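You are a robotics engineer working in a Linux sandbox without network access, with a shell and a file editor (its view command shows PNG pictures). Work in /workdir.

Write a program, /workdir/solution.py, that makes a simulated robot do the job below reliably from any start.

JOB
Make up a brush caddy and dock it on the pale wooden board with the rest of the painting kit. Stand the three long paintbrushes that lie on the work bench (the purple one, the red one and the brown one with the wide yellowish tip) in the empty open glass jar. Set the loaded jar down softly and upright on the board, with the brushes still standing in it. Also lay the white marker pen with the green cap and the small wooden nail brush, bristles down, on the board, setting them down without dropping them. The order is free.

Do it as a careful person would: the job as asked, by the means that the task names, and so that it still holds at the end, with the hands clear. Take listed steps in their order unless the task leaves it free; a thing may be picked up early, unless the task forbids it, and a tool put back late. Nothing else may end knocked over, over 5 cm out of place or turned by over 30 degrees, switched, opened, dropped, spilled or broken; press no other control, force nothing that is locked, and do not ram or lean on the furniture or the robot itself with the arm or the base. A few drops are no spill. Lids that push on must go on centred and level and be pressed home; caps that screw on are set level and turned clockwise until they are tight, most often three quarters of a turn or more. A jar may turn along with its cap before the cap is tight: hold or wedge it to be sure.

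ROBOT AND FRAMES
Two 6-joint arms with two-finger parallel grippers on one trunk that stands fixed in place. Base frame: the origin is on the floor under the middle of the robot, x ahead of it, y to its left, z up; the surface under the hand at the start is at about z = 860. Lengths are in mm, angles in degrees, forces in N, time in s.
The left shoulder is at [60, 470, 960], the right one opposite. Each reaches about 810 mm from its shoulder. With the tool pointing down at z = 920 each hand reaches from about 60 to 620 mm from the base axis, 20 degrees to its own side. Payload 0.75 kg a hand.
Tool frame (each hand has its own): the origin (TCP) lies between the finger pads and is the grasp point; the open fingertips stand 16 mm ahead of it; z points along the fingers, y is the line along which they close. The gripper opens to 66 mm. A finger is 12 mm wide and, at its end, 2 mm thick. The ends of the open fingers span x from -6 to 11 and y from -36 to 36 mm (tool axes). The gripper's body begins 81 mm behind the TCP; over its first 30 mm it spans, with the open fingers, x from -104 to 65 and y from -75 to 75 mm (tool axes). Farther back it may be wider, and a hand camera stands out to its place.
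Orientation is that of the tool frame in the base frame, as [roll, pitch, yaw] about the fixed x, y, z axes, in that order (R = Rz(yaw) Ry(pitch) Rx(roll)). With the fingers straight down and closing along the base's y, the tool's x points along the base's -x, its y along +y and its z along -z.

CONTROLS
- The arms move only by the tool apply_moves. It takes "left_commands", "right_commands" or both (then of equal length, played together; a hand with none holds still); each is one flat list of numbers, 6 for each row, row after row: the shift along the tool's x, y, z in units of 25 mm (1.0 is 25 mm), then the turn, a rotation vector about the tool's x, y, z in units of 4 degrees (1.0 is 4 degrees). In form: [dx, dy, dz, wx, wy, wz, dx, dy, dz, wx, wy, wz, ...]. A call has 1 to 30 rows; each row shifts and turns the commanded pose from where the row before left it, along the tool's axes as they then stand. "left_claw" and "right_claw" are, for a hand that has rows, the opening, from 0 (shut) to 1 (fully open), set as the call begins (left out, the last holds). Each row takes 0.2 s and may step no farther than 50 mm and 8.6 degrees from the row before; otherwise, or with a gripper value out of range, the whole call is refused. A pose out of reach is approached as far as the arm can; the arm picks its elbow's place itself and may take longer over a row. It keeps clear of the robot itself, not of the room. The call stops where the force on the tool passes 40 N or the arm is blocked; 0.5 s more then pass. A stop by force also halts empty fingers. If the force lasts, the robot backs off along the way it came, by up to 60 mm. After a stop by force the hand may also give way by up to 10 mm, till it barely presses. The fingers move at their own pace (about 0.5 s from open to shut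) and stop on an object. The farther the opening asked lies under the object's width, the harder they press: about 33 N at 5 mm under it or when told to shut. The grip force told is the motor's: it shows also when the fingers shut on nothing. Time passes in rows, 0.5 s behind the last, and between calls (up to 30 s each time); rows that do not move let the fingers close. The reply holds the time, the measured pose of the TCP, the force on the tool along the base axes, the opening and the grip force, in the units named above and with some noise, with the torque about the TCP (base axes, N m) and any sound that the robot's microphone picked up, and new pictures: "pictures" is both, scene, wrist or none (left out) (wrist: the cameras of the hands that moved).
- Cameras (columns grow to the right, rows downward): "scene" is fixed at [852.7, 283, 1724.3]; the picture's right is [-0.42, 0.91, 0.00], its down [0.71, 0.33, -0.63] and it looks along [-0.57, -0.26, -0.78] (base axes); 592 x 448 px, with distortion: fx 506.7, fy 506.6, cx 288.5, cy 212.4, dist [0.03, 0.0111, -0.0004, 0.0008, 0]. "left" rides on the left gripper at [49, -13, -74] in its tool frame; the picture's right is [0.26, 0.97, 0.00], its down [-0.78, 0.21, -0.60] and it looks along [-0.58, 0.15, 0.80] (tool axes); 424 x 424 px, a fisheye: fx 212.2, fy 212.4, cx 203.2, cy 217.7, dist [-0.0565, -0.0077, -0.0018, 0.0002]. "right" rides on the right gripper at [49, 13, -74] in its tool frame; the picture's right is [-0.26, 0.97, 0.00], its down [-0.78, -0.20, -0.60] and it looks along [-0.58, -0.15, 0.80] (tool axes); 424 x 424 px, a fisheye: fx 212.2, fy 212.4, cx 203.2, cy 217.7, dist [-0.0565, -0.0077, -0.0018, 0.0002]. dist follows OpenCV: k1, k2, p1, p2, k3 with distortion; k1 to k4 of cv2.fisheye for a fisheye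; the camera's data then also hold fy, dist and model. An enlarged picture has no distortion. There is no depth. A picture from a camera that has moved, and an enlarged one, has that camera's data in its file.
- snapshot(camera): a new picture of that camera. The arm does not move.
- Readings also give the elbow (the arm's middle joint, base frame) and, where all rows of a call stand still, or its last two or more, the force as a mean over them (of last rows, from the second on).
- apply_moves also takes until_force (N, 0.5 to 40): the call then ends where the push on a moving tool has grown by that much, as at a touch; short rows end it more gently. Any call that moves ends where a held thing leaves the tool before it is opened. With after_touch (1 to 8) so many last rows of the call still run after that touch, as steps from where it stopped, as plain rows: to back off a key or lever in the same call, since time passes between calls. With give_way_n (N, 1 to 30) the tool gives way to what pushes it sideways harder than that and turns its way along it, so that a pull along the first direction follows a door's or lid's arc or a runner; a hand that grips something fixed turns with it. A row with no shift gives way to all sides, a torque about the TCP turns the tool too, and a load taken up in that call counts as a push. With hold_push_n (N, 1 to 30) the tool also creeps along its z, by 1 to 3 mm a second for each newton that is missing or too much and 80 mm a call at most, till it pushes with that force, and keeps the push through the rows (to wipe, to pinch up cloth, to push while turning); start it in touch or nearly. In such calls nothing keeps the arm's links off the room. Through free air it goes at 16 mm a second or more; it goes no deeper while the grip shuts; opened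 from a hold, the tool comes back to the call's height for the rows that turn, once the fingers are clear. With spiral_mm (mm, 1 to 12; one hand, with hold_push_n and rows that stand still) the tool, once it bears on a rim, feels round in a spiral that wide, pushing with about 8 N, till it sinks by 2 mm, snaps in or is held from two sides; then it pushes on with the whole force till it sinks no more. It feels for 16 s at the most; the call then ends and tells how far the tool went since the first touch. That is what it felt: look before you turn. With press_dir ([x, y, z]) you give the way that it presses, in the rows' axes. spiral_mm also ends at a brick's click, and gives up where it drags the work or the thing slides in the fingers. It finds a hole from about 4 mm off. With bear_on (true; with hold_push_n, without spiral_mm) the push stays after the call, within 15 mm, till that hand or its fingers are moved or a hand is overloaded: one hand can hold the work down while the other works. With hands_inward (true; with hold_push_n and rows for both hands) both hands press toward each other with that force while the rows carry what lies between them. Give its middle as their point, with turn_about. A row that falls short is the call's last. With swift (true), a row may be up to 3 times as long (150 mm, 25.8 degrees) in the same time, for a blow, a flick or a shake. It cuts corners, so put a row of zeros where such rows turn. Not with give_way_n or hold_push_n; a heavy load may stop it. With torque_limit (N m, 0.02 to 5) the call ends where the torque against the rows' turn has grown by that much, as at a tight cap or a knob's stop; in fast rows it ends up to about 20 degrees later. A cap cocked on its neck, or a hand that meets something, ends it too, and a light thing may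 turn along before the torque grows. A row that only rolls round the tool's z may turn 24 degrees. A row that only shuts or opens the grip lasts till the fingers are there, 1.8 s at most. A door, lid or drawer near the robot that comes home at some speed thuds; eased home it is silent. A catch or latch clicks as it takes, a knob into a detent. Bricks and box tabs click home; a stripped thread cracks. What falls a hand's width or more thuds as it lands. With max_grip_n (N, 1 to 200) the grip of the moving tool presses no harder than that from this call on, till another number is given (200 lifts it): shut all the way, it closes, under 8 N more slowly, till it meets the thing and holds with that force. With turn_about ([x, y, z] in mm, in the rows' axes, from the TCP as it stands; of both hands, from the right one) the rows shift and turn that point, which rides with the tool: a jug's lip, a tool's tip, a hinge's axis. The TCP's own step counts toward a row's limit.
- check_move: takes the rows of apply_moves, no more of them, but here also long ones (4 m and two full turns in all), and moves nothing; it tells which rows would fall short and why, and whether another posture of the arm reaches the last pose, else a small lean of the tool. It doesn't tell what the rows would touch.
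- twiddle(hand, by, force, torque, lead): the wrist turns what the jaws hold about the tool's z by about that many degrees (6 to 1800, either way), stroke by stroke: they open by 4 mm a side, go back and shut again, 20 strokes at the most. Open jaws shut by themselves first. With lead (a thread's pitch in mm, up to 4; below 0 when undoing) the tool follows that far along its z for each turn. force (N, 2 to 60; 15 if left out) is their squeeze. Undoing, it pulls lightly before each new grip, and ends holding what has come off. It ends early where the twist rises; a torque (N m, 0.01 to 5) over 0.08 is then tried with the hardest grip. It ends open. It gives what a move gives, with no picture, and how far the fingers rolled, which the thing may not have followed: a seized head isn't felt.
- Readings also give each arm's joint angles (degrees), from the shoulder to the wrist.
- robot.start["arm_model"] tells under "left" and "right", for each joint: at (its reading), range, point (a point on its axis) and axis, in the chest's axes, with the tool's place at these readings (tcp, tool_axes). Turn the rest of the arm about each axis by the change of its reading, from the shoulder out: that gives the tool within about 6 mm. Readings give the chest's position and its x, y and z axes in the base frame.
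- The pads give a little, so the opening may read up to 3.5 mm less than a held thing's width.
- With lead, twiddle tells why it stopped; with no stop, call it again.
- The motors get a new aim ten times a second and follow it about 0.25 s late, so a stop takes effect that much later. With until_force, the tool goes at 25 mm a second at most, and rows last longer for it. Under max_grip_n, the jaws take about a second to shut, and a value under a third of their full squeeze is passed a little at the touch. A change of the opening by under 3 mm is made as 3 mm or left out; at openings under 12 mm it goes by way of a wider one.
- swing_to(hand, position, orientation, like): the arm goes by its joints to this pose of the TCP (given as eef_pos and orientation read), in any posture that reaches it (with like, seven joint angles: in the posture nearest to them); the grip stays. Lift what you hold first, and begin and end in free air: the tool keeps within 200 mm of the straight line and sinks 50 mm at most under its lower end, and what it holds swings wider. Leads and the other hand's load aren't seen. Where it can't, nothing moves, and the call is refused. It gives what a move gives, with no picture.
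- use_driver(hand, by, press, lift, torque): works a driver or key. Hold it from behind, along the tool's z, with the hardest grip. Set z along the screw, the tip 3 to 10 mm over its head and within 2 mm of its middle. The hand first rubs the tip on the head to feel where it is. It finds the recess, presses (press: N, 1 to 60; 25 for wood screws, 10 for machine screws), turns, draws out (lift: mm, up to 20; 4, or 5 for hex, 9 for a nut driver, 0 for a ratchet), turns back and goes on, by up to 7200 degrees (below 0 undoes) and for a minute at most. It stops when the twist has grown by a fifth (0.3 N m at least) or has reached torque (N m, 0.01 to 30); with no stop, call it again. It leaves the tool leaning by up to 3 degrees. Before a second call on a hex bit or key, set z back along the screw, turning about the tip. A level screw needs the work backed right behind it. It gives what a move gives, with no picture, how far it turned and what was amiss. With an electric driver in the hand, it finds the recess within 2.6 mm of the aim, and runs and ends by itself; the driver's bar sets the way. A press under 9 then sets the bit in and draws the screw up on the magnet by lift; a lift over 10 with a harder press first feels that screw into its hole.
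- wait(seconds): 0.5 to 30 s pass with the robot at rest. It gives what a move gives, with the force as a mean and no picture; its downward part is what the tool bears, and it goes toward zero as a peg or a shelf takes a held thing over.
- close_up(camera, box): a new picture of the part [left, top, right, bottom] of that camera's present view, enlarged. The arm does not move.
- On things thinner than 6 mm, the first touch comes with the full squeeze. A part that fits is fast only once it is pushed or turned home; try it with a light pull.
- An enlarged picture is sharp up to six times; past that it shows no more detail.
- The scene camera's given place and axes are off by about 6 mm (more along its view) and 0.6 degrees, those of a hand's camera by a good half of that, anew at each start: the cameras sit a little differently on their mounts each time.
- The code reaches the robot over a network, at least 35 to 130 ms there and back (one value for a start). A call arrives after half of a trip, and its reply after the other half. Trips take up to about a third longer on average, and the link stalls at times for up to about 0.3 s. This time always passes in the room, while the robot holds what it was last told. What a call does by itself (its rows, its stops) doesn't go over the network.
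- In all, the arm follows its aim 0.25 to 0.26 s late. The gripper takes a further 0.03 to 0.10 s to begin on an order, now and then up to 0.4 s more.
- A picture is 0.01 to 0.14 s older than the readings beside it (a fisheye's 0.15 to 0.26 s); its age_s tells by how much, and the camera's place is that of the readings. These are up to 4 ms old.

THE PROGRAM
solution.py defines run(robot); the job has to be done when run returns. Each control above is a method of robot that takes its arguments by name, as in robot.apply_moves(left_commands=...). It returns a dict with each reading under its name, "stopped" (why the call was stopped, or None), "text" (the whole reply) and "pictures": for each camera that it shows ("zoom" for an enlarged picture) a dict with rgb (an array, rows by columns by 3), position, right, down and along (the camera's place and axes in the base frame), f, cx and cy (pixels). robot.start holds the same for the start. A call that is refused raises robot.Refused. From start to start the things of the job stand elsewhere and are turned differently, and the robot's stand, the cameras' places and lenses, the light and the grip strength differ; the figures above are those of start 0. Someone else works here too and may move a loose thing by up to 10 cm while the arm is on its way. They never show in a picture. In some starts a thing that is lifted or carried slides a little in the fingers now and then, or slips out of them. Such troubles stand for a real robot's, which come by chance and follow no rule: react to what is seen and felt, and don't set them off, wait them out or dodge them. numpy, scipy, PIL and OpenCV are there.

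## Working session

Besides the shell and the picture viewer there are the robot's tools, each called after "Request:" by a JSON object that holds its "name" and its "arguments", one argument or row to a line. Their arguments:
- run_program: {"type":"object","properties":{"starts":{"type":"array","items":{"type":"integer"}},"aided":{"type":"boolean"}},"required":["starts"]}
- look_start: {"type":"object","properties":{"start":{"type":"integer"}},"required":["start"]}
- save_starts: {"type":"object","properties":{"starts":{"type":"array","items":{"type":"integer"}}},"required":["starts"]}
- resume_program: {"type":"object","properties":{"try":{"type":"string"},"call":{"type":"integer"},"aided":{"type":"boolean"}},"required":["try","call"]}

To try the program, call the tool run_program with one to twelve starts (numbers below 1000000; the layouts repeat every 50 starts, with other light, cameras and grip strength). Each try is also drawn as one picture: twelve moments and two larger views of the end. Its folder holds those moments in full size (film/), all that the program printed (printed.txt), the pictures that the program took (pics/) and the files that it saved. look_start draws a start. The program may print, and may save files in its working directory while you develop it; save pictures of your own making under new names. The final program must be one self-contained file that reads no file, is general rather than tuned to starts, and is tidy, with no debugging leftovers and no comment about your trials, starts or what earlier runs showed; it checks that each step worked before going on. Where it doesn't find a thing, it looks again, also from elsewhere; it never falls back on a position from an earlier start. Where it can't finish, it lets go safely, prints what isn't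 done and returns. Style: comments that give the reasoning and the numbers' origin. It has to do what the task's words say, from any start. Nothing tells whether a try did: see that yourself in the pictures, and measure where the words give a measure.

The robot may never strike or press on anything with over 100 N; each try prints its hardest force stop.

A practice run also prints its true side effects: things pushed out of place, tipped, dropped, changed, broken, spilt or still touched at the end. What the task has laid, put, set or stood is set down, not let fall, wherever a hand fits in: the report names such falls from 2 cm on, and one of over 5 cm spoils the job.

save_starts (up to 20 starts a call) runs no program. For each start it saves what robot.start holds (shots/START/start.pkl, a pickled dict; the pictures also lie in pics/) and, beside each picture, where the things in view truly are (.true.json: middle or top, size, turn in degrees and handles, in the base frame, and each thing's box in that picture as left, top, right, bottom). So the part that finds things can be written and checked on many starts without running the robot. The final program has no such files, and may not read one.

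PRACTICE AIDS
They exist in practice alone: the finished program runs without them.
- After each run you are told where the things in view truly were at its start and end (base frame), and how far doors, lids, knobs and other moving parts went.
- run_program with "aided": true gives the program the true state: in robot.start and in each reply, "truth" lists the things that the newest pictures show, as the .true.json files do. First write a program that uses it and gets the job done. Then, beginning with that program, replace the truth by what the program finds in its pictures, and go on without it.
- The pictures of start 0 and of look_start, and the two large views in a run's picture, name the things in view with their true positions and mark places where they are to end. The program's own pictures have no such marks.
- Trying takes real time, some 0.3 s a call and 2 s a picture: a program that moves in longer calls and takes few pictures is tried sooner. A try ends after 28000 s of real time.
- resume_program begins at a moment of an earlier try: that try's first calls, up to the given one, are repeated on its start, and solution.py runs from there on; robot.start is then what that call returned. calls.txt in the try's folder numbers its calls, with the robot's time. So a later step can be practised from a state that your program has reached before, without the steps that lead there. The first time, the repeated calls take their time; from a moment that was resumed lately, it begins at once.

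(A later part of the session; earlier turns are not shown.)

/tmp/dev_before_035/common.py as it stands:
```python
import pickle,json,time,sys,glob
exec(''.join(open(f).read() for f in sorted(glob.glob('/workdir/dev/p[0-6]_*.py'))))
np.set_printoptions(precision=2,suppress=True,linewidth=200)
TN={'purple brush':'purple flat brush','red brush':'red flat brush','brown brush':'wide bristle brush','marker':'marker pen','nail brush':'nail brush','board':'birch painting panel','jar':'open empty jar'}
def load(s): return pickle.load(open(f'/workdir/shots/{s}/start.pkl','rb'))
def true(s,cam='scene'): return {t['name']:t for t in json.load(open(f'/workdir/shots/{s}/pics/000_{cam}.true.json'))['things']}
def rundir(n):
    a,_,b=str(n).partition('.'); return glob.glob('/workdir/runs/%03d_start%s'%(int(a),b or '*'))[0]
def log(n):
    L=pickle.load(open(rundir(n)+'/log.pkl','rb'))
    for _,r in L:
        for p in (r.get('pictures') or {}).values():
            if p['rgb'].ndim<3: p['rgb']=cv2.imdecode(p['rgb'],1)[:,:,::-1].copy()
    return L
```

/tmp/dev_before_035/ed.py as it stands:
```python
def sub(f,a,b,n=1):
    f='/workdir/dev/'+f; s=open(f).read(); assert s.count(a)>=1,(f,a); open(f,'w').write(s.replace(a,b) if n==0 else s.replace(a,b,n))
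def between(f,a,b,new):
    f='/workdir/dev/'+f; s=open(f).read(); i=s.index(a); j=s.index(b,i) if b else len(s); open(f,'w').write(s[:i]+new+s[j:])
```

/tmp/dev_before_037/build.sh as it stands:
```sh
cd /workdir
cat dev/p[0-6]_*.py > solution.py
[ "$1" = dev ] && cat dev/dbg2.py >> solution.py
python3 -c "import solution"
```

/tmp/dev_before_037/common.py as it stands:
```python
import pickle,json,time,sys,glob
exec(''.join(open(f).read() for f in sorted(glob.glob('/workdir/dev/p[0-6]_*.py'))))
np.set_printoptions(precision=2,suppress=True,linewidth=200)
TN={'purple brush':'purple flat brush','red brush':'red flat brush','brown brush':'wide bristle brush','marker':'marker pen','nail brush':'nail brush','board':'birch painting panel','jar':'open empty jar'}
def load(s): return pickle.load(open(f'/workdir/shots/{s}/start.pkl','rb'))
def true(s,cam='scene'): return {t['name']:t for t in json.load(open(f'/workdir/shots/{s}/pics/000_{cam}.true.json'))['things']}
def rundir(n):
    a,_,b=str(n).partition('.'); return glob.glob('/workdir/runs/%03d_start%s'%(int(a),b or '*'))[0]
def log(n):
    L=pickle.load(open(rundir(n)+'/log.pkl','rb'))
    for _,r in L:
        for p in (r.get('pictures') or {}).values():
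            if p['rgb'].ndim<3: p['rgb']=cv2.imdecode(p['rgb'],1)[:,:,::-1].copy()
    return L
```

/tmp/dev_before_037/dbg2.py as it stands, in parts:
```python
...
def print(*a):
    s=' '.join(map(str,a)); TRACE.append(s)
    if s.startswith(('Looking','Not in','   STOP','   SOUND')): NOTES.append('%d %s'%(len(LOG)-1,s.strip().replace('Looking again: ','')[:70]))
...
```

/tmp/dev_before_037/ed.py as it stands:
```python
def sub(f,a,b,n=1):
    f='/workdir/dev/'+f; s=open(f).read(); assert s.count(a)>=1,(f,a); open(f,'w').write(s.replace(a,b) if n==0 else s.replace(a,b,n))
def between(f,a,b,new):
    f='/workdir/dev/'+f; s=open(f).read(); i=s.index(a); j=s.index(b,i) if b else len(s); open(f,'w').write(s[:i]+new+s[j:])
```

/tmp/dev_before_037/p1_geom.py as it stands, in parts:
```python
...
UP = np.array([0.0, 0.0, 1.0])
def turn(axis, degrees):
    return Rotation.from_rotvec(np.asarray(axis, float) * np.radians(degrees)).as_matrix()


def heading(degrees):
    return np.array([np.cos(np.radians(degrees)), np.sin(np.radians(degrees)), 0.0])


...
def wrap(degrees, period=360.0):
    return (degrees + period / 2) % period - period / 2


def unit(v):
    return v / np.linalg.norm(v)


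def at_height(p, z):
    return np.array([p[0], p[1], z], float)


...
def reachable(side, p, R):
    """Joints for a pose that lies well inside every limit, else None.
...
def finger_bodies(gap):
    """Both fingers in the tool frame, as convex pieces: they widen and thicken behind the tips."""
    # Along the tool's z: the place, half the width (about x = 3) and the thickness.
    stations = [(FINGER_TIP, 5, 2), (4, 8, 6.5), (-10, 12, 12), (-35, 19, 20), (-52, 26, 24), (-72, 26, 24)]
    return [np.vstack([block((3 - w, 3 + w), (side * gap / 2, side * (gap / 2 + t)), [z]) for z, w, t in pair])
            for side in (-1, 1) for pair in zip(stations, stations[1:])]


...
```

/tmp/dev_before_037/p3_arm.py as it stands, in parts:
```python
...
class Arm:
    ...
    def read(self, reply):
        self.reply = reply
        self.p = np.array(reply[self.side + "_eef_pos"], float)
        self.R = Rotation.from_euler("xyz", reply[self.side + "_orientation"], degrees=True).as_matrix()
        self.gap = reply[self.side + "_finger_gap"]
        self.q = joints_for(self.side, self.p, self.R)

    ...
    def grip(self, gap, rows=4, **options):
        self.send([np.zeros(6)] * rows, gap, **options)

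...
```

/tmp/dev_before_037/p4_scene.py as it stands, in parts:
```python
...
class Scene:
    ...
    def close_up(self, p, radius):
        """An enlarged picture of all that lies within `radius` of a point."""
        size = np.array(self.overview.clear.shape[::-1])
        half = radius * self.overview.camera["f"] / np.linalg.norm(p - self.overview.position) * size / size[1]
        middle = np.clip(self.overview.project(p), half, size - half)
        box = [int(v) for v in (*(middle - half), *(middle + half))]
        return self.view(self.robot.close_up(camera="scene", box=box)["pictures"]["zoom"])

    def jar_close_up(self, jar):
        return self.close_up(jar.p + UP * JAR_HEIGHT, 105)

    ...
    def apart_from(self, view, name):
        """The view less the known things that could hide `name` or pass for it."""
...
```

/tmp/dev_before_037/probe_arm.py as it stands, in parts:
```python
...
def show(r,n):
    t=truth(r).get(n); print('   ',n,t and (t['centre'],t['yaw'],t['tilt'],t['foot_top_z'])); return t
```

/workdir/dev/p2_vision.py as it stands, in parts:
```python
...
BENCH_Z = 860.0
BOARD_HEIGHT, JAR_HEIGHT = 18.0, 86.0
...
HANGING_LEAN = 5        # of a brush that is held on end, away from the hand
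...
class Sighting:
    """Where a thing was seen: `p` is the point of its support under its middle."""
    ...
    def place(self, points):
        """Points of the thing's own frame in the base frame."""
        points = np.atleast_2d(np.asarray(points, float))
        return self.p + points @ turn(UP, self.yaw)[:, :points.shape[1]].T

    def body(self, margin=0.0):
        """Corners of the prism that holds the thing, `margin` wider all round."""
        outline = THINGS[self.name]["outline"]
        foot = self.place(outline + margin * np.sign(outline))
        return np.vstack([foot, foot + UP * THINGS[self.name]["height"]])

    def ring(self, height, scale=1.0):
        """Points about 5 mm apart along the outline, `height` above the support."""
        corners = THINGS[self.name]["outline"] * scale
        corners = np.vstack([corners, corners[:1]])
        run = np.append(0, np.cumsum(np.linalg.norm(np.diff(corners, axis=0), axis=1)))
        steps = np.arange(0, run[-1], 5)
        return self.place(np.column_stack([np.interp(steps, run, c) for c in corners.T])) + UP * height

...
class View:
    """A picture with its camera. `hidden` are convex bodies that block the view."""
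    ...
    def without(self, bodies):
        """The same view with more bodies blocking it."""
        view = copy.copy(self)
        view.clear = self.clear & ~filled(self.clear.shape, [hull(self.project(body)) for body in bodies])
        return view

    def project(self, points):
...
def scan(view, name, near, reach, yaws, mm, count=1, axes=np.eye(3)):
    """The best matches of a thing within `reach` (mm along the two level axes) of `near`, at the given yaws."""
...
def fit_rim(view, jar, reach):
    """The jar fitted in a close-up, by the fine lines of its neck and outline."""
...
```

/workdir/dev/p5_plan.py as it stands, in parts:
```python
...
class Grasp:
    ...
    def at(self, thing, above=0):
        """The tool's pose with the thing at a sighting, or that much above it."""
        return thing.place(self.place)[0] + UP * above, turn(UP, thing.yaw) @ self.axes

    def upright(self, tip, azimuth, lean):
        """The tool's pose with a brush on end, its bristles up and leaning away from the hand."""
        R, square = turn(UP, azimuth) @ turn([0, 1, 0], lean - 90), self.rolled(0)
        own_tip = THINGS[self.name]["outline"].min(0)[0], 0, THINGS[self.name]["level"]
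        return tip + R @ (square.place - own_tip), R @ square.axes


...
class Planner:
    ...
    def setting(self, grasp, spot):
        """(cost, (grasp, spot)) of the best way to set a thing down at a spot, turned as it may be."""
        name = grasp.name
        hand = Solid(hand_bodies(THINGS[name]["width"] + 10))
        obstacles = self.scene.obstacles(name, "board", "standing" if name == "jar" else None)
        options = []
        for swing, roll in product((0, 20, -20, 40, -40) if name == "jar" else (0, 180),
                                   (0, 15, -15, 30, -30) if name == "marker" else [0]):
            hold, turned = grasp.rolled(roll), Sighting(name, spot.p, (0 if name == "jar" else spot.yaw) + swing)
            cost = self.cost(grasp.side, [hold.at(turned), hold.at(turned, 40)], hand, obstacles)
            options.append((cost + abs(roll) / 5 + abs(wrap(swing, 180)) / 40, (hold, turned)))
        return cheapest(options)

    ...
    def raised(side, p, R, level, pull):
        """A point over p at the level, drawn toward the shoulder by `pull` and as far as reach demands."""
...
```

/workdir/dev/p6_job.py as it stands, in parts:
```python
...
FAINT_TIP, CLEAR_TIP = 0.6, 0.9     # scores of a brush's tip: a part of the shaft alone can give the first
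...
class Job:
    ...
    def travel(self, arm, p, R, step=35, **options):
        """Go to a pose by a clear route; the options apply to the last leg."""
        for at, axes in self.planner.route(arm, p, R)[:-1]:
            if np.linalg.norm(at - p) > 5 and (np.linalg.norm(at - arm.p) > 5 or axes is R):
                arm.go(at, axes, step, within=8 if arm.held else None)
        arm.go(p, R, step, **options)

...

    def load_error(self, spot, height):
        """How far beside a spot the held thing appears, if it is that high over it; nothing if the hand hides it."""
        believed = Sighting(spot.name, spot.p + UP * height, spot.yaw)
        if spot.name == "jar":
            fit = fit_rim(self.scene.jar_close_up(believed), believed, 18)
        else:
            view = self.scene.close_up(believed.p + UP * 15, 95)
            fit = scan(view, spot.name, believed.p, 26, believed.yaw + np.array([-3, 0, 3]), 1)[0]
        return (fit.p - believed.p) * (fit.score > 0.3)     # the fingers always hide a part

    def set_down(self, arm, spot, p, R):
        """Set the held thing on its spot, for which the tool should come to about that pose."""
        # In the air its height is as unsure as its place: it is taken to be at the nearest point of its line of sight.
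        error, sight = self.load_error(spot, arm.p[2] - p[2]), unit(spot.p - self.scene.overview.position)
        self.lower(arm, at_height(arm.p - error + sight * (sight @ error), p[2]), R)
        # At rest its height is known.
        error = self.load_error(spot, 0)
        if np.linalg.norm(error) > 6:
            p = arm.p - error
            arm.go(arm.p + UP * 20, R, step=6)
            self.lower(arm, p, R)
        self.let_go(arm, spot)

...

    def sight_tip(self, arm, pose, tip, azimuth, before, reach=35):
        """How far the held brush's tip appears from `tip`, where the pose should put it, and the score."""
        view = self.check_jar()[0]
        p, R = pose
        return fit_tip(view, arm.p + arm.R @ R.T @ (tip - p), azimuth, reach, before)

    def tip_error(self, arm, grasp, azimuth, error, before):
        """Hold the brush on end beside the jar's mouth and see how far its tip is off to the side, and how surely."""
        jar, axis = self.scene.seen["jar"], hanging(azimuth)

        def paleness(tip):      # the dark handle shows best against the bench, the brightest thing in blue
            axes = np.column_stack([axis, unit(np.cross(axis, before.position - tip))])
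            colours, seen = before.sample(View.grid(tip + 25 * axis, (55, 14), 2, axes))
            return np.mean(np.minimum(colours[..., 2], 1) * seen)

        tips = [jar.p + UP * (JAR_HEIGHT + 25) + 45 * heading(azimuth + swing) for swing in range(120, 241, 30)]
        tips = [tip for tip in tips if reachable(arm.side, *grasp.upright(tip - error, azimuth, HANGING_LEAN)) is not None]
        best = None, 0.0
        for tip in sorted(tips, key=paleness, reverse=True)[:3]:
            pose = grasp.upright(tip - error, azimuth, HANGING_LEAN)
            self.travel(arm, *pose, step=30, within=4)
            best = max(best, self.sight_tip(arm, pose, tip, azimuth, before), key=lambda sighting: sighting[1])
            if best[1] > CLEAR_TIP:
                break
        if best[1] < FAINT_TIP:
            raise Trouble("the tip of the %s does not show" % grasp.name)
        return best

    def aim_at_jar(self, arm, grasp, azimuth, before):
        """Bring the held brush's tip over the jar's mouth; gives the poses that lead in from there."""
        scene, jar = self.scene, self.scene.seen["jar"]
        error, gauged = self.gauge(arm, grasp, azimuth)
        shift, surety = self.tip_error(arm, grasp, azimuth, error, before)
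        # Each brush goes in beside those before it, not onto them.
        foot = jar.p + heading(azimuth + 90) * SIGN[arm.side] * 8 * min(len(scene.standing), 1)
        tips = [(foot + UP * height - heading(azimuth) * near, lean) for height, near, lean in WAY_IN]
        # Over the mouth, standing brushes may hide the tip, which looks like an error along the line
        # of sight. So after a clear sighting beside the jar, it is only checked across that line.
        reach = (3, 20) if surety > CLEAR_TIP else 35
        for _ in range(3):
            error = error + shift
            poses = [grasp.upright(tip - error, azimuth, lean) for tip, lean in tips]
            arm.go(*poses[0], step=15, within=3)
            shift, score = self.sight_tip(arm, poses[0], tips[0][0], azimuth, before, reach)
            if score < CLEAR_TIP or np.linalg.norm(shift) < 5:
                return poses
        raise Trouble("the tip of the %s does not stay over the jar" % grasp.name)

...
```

```bash
cd /workdir && python3 - <<'E'
exec(open('dev/ed.py').read())
sub('p6_job.py','''    def sight_tip(self, arm, pose, tip, azimuth, before, reach=35):''','''    def sight_tip(self, arm, pose, tip, azimuth, before, reach):''')
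sub('p6_job.py','''    def tip_error(self, arm, grasp, azimuth, error, before):''','''    def tip_error(self, arm, grasp, azimuth, error, before, reach):''')
sub('p6_job.py','''        tips = [jar.p + UP * (JAR_HEIGHT + 25) + 45 * heading(azimuth + swing) for swing in range(120, 241, 30)]
        tips = [tip for tip in tips if reachable(arm.side, *grasp.upright(tip - error, azimuth, HANGING_LEAN)) is not None]
        best = None, 0.0
        for tip in sorted(tips, key=paleness, reverse=True)[:3]:
            pose = grasp.upright(tip - error, azimuth, HANGING_LEAN)
            self.travel(arm, *pose, step=30, within=4)
            best = max(best, self.sight_tip(arm, pose, tip, azimuth, before), key=lambda sighting: sighting[1])
''','''        def pose(tip):
            return grasp.upright(tip - error, azimuth, HANGING_LEAN)

        tips = [jar.p + UP * (JAR_HEIGHT + 25) + 45 * heading(azimuth + swing) for swing in range(120, 241, 30)]
        tips = [tip for tip in tips if reachable(arm.side, *pose(tip)) is not None]
        best = None, 0.0
        for tip in sorted(tips, key=paleness, reverse=True)[:3]:
            self.travel(arm, *pose(tip), step=30, within=4)
            best = max(best, self.sight_tip(arm, pose(tip), tip, azimuth, before, reach), key=lambda found: found[1])
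''')
sub('p6_job.py','''        shift, surety = self.tip_error(arm, grasp, azimuth, error, before)
''','''        # On the way from the gauging spot, the arm's error changes by 10 mm at most. To look no farther
        # than that keeps the shaft from passing for the tip where the tip itself is faint.
        shift, surety = self.tip_error(arm, grasp, azimuth, error, before, (9, 15) if gauged else 35)
''')
sub('p6_job.py','''        # of sight. So after a clear sighting beside the jar, it is only checked across that line.
        reach = (3, 20) if surety > CLEAR_TIP else 35
''','''        # of sight. So after a clear sighting, it is only checked across that line.
        reach = (3, 20) if gauged or surety > CLEAR_TIP else 35
''')
E
cat > /tmp/b.py <<'E'
exec(open('dev/common.py').read())
ims=[]
for d in sorted(glob.glob('runs/037_*')):
    L=log('37.'+d.split('start')[1])
    for i,(tag,r) in enumerate(L):
        v=r.get('dev')
        if not v: continue
        pic=r['pictures'][v['side']]; p,R=v['p'],v['R']
        hid=[p+b@R.T for b in finger_bodies(v['gap'])]+[p+((v['load']-v['load'].mean(0))*1.12+v['load'].mean(0))@R.T]
        view=View(dict(pic,position=pic['position']+R@v['mount']),hid)
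        view=view.without([Sighting(k,*q).body(6) for k,q in v['seen'].items() if k not in('board','jar')])
        b=Sighting('board',*v['seen']['board'])
        t=v['true']; tb=t[TN['board']]; tn=t[TN[v['name']]]
        # believed place of the held thing
        own=p-R@v['axes'].T@v['place']
        dz=own[2]-(BENCH_Z+BOARD_HEIGHT) if v['height']==0 else own[2]-(BENCH_Z+BOARD_HEIGHT+v['height'])
        fit=scan(view,'board',b.p+UP*dz,35,b.yaw+np.arange(-6,7,2),1.5)[0]
        est=(own-fit.p)@turn(UP,fit.yaw)
        ty=b.yaw+wrap(tb['yaw']-b.yaw,180)
        tru=(np.array(tn['centre'])-tb['centre'])@turn(UP,ty)
        want=(v['spot'][0]-b.p)@turn(UP,b.yaw)
        print(d[-3:],i,v['name'][:6],'h%3.0f'%v['height'],'dz%4.0f'%dz,'score %.2f'%fit.score,'raw',(tru-want)[:2].round(0),'hand err',(tru-est)[:2].round(0),'fixed err',((tru-want)-v['e']@turn(UP,b.yaw))[:2].round(0))
        if v['name']=='nail brush' and v['height']==0 and len(ims)<8:
            im=pic['rgb'].copy(); cv2.polylines(im,[view.project(fit.ring(18)).astype(np.int32)],True,(255,0,0),1); ims.append(im)
cv2.imwrite('view/a.png',np.vstack([np.hstack(ims[:4]),np.hstack(ims[4:8])])[:,:,::-1])
E
python3 /tmp/b.py
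```

```text
567 33 marker h 26 dz   6 score 0.37 raw [-0.  5.] hand err [2. 3.] fixed err [3. 1.]
567 39 marker h  0 dz   5 score 0.35 raw [ 2. -2.] hand err [-1.  2.] fixed err [2. 5.]
567 64 nail b h 25 dz   0 score 0.34 raw [-7. -2.] hand err [-0. -5.] fixed err [-7. -2.]
567 71 nail b h  0 dz   1 score 0.30 raw [-7. -3.] hand err [-2. -4.] fixed err [4. 4.]
580 35 marker h 23 dz   2 score 0.42 raw [3. 7.] hand err [4. 5.] fixed err [2. 0.]
580 41 marker h  0 dz   2 score 0.39 raw [1. 0.] hand err [-1.  1.] fixed err [ 1. -1.]
580 58 nail b h 24 dz  -1 score 0.40 raw [-3.  3.] hand err [ 3. -1.] fixed err [-3.  3.]
580 64 nail b h  0 dz   7 score 0.35 raw [-3.  3.] hand err [ 1. -1.] fixed err [-3.  3.]
603 33 marker h 24 dz   6 score 0.41 raw [-4.  0.] hand err [-5.  6.] fixed err [-3.  1.]
603 39 marker h  0 dz   5 score 0.31 raw [-5.  0.] hand err [-10.   7.] fixed err [-3.  3.]
603 56 nail b h 26 dz  -2 score 0.30 raw [5. 1.] hand err [-5. -4.] fixed err [4. 3.]
603 62 nail b h  0 dz  -4 score 0.18 raw [7. 1.] hand err [-3. -4.] fixed err [-1.  9.]
614 31 marker h 24 dz  -0 score 0.37 raw [-2.  7.] hand err [8. 1.] fixed err [-5. -0.]
614 37 marker h  0 dz   1 score 0.37 raw [-6. -2.] hand err [ 7. -0.] fixed err [-3.  1.]
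614 56 nail b h 25 dz  -1 score 0.28 raw [-8.  6.] hand err [1. 0.] fixed err [-0.  6.]
614 62 nail b h  0 dz  -1 score 0.30 raw [-5.  5.] hand err [0. 1.] fixed err [1. 5.]
625 33 marker h 26 dz   1 score 0.34 raw [-12.  -3.] hand err [-20.   5.] fixed err [ 2. -3.]
625 40 marker h  0 dz  -3 score 0.26 raw [-7. -4.] hand err [-15.   3.] fixed err [-3. -0.]
625 59 nail b h 26 dz  -0 score 0.26 raw [-6.  2.] hand err [-3. -2.] fixed err [-1.  1.]
625 65 nail b h  0 dz  -1 score 0.28 raw [-3.  2.] hand err [-2. -2.] fixed err [-6.  0.]
636 37 marker h 27 dz   1 score 0.41 raw [13. -3.] hand err [-1. -1.] fixed err [-1. -0.]
636 43 marker h  0 dz   4 score 0.37 raw [ 2. -3.] hand err [-0.  4.] fixed err [ 1. -1.]
636 62 nail b h 27 dz  -0 score 0.36 raw [6. 3.] hand err [3. 2.] fixed err [ 4. -5.]
636 68 nail b h  0 dz  -4 score 0.31 raw [7. 1.] hand err [4. 1.] fixed err [ 0. -3.]
658 35 marker h 24 dz  -0 score 0.39 raw [ 4. -0.] hand err [-4.  0.] fixed err [ 6. -2.]
658 42 marker h  0 dz  -1 score 0.36 raw [ 4. -2.] hand err [-3. -1.] fixed err [1. 0.]
658 95 nail b h 22 dz  -3 score 0.24 raw [-2.  8.] hand err [ 8. -3.] fixed err [-9.  1.]
658 102 nail b h  0 dz   1 score 0.20 raw [2. 5.] hand err [5. 3.] fixed err [-3.  0.]
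669 38 nail b h 25 dz  -0 score 0.53 raw [-1.  8.] hand err [-3. -3.] fixed err [-4. -1.]
669 44 nail b h  0 dz  -3 score 0.47 raw [-0.  8.] hand err [-4. -2.] fixed err [-2.  1.]
669 148 marker h 24 dz   2 score 0.46 raw [12.  1.] hand err [1. 2.] fixed err [4. 3.]
669 154 marker h  0 dz   9 score 0.43 raw [6. 6.] hand err [2. 7.] fixed err [-5. -1.]
671 31 marker h 27 dz   1 score 0.29 raw [-13.   0.] hand err [-9.  4.] fixed err [1. 0.]
671 39 marker h  0 dz  -1 score 0.30 raw [-0. -2.] hand err [-7.  0.] fixed err [ 1. -1.]
671 56 nail b h 26 dz  -1 score 0.26 raw [2. 2.] hand err [2. 2.] fixed err [2. 9.]
671 64 nail b h  0 dz   1 score 0.31 raw [4. 2.] hand err [2. 4.] fixed err [10. 18.]
682 36 nail b h 24 dz  -2 score 0.24 raw [ 2. -1.] hand err [-1. -0.] fixed err [-3. -0.]
682 42 nail b h  0 dz  -1 score 0.30 raw [ 3. -2.] hand err [1. 2.] fixed err [ 1. -0.]
682 152 marker h 24 dz   5 score 0.17 raw [-9.  0.] hand err [-11.  19.] fixed err [-2.  0.]
682 159 marker h  0 dz   8 score 0.16 raw [-6.  1.] hand err [-15.  27.] fixed err [ 3. -2.]
```

View /workdir/view/a.png

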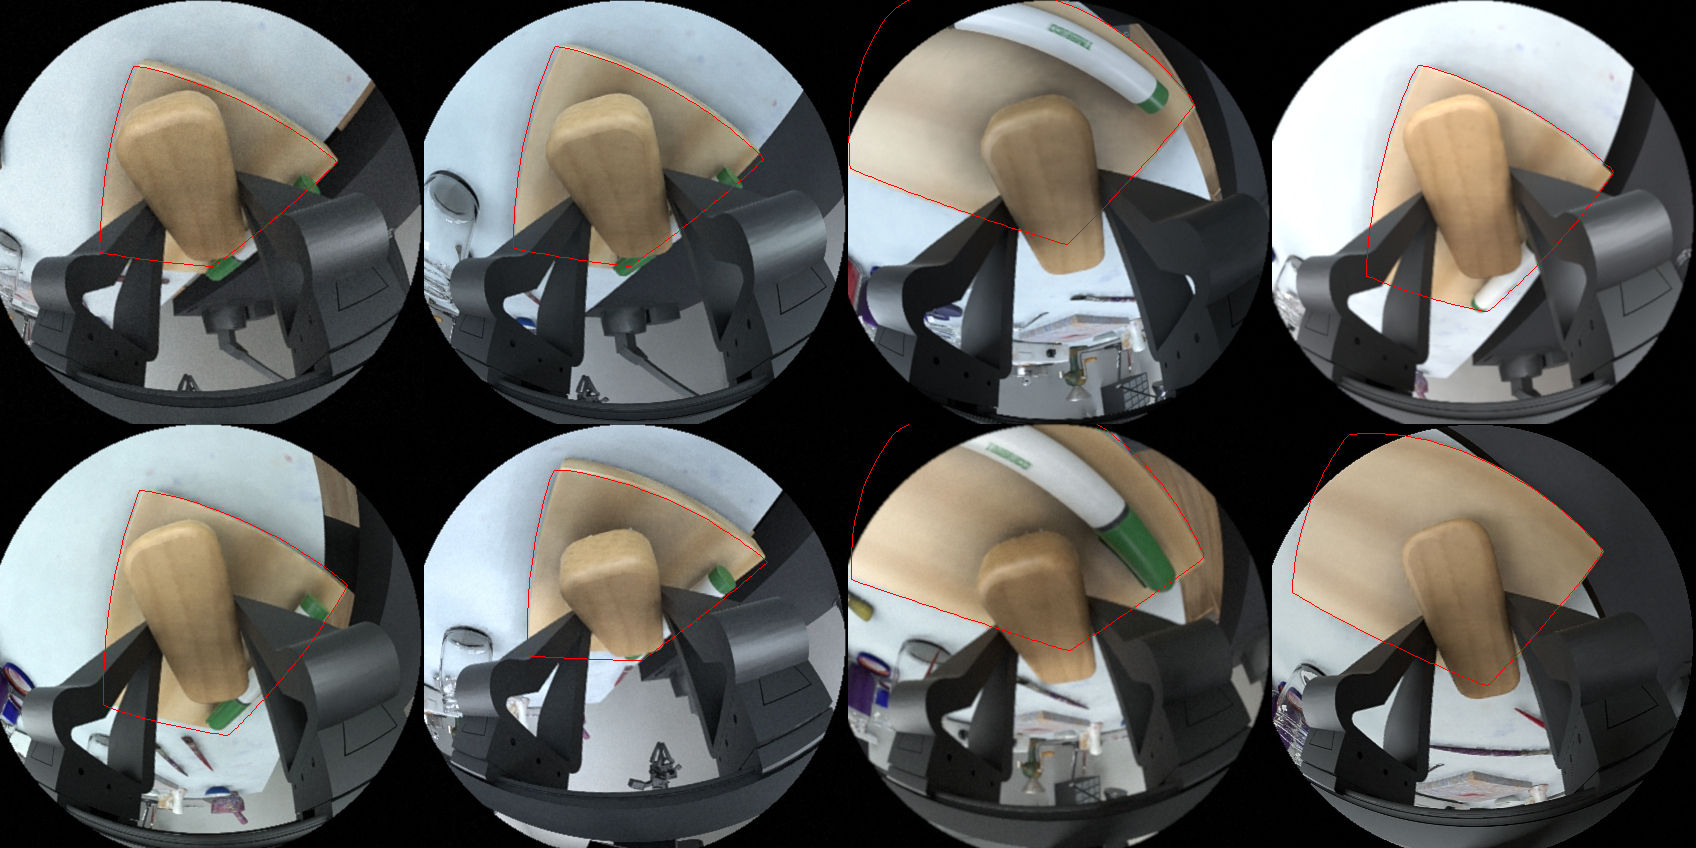

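```bash
cd /workdir && cp -r dev /tmp/dev_before_038 && python3 - <<'E'
exec(open('dev/ed.py').read())
between('p6_job.py','    def load_error(','    def set_down(','''    def load_error(self, arm, spot, height):
        """How far beside a spot the held thing appears, if it is that high over it; nothing if it doesn't show."""
        scene, believed = self.scene, Sighting(spot.name, spot.p + UP * height, spot.yaw)
        if spot.name == "nail brush":   # the hand hides it from the fixed camera, but the hand camera sees the board
            arm.grip(0, rows=1, look="wrist")
            board, held = scene.seen["board"], Sighting(spot.name, spot.p + arm.p - arm.held.at(spot)[0], spot.yaw)
            view = scene.apart_from(arm.view(), "board").without([held.body(5)])
            fit = scan(view, "board", board.p + UP * (held.p - believed.p), 35, board.yaw + np.arange(-6, 7, 2), 1.5)[0]
            found = board.place((held.p - fit.p) @ turn(UP, fit.yaw))[0]
            return at_height(found - spot.p, 0) * (fit.score > 0.15)    # only a third of its edge may be in sight
        if spot.name == "jar":
            fit = fit_rim(scene.jar_close_up(believed), believed, 18)
        else:
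            view = scene.close_up(believed.p + UP * 15, 95)
            fit = scan(view, spot.name, believed.p, 26, believed.yaw + np.array([-3, 0, 3]), 1)[0]
        return (fit.p - believed.p) * (fit.score > 0.3)     # the fingers always hide a part

''')
sub('p6_job.py','self.load_error(spot, arm.p[2] - p[2])','self.load_error(arm, spot, arm.p[2] - p[2])')
sub('p6_job.py','self.load_error(spot, 0)','self.load_error(arm, spot, 0)')
sub('p5_plan.py','''        options = []
        for rise, pull in product((0, 20, 40, 70, 110, 160, 220), (0, 80)):
            level = min(arm.p[2], p[2]) + rise
            stops = [(self.raised(arm.side, at, axes, level, pull), axes) for at, axes in ((arm.p, arm.R), (p, R))]
            stops.append((p, R))
''','''        starts, jar = [arm.p], self.scene.seen.get("jar")
        if name and jar and np.linalg.norm((arm.p - jar.p)[:2]) < 200:
            # A load that is under the leaning brushes has to get away from the jar before it can rise.
            aside = arm.p + 70 * unit(at_height(arm.p - jar.p, 0))
            starts += [aside] * (reachable(arm.side, aside, arm.R) is not None)
        options = []
        for start, rise, pull in product(starts, (0, 20, 40, 70, 110, 160, 220), (0, 80)):
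            level = min(arm.p[2], p[2]) + rise
            tops = [(self.raised(arm.side, at, axes, level, pull), axes) for at, axes in ((start, arm.R), (p, R))]
            stops = [(start, arm.R), *tops, (p, R)]
''')
E
sh dev/build.sh dev && awk 'length>120{print FILENAME": "FNR}' dev/p[0-6]_*.py
```

```text
(no output)
```

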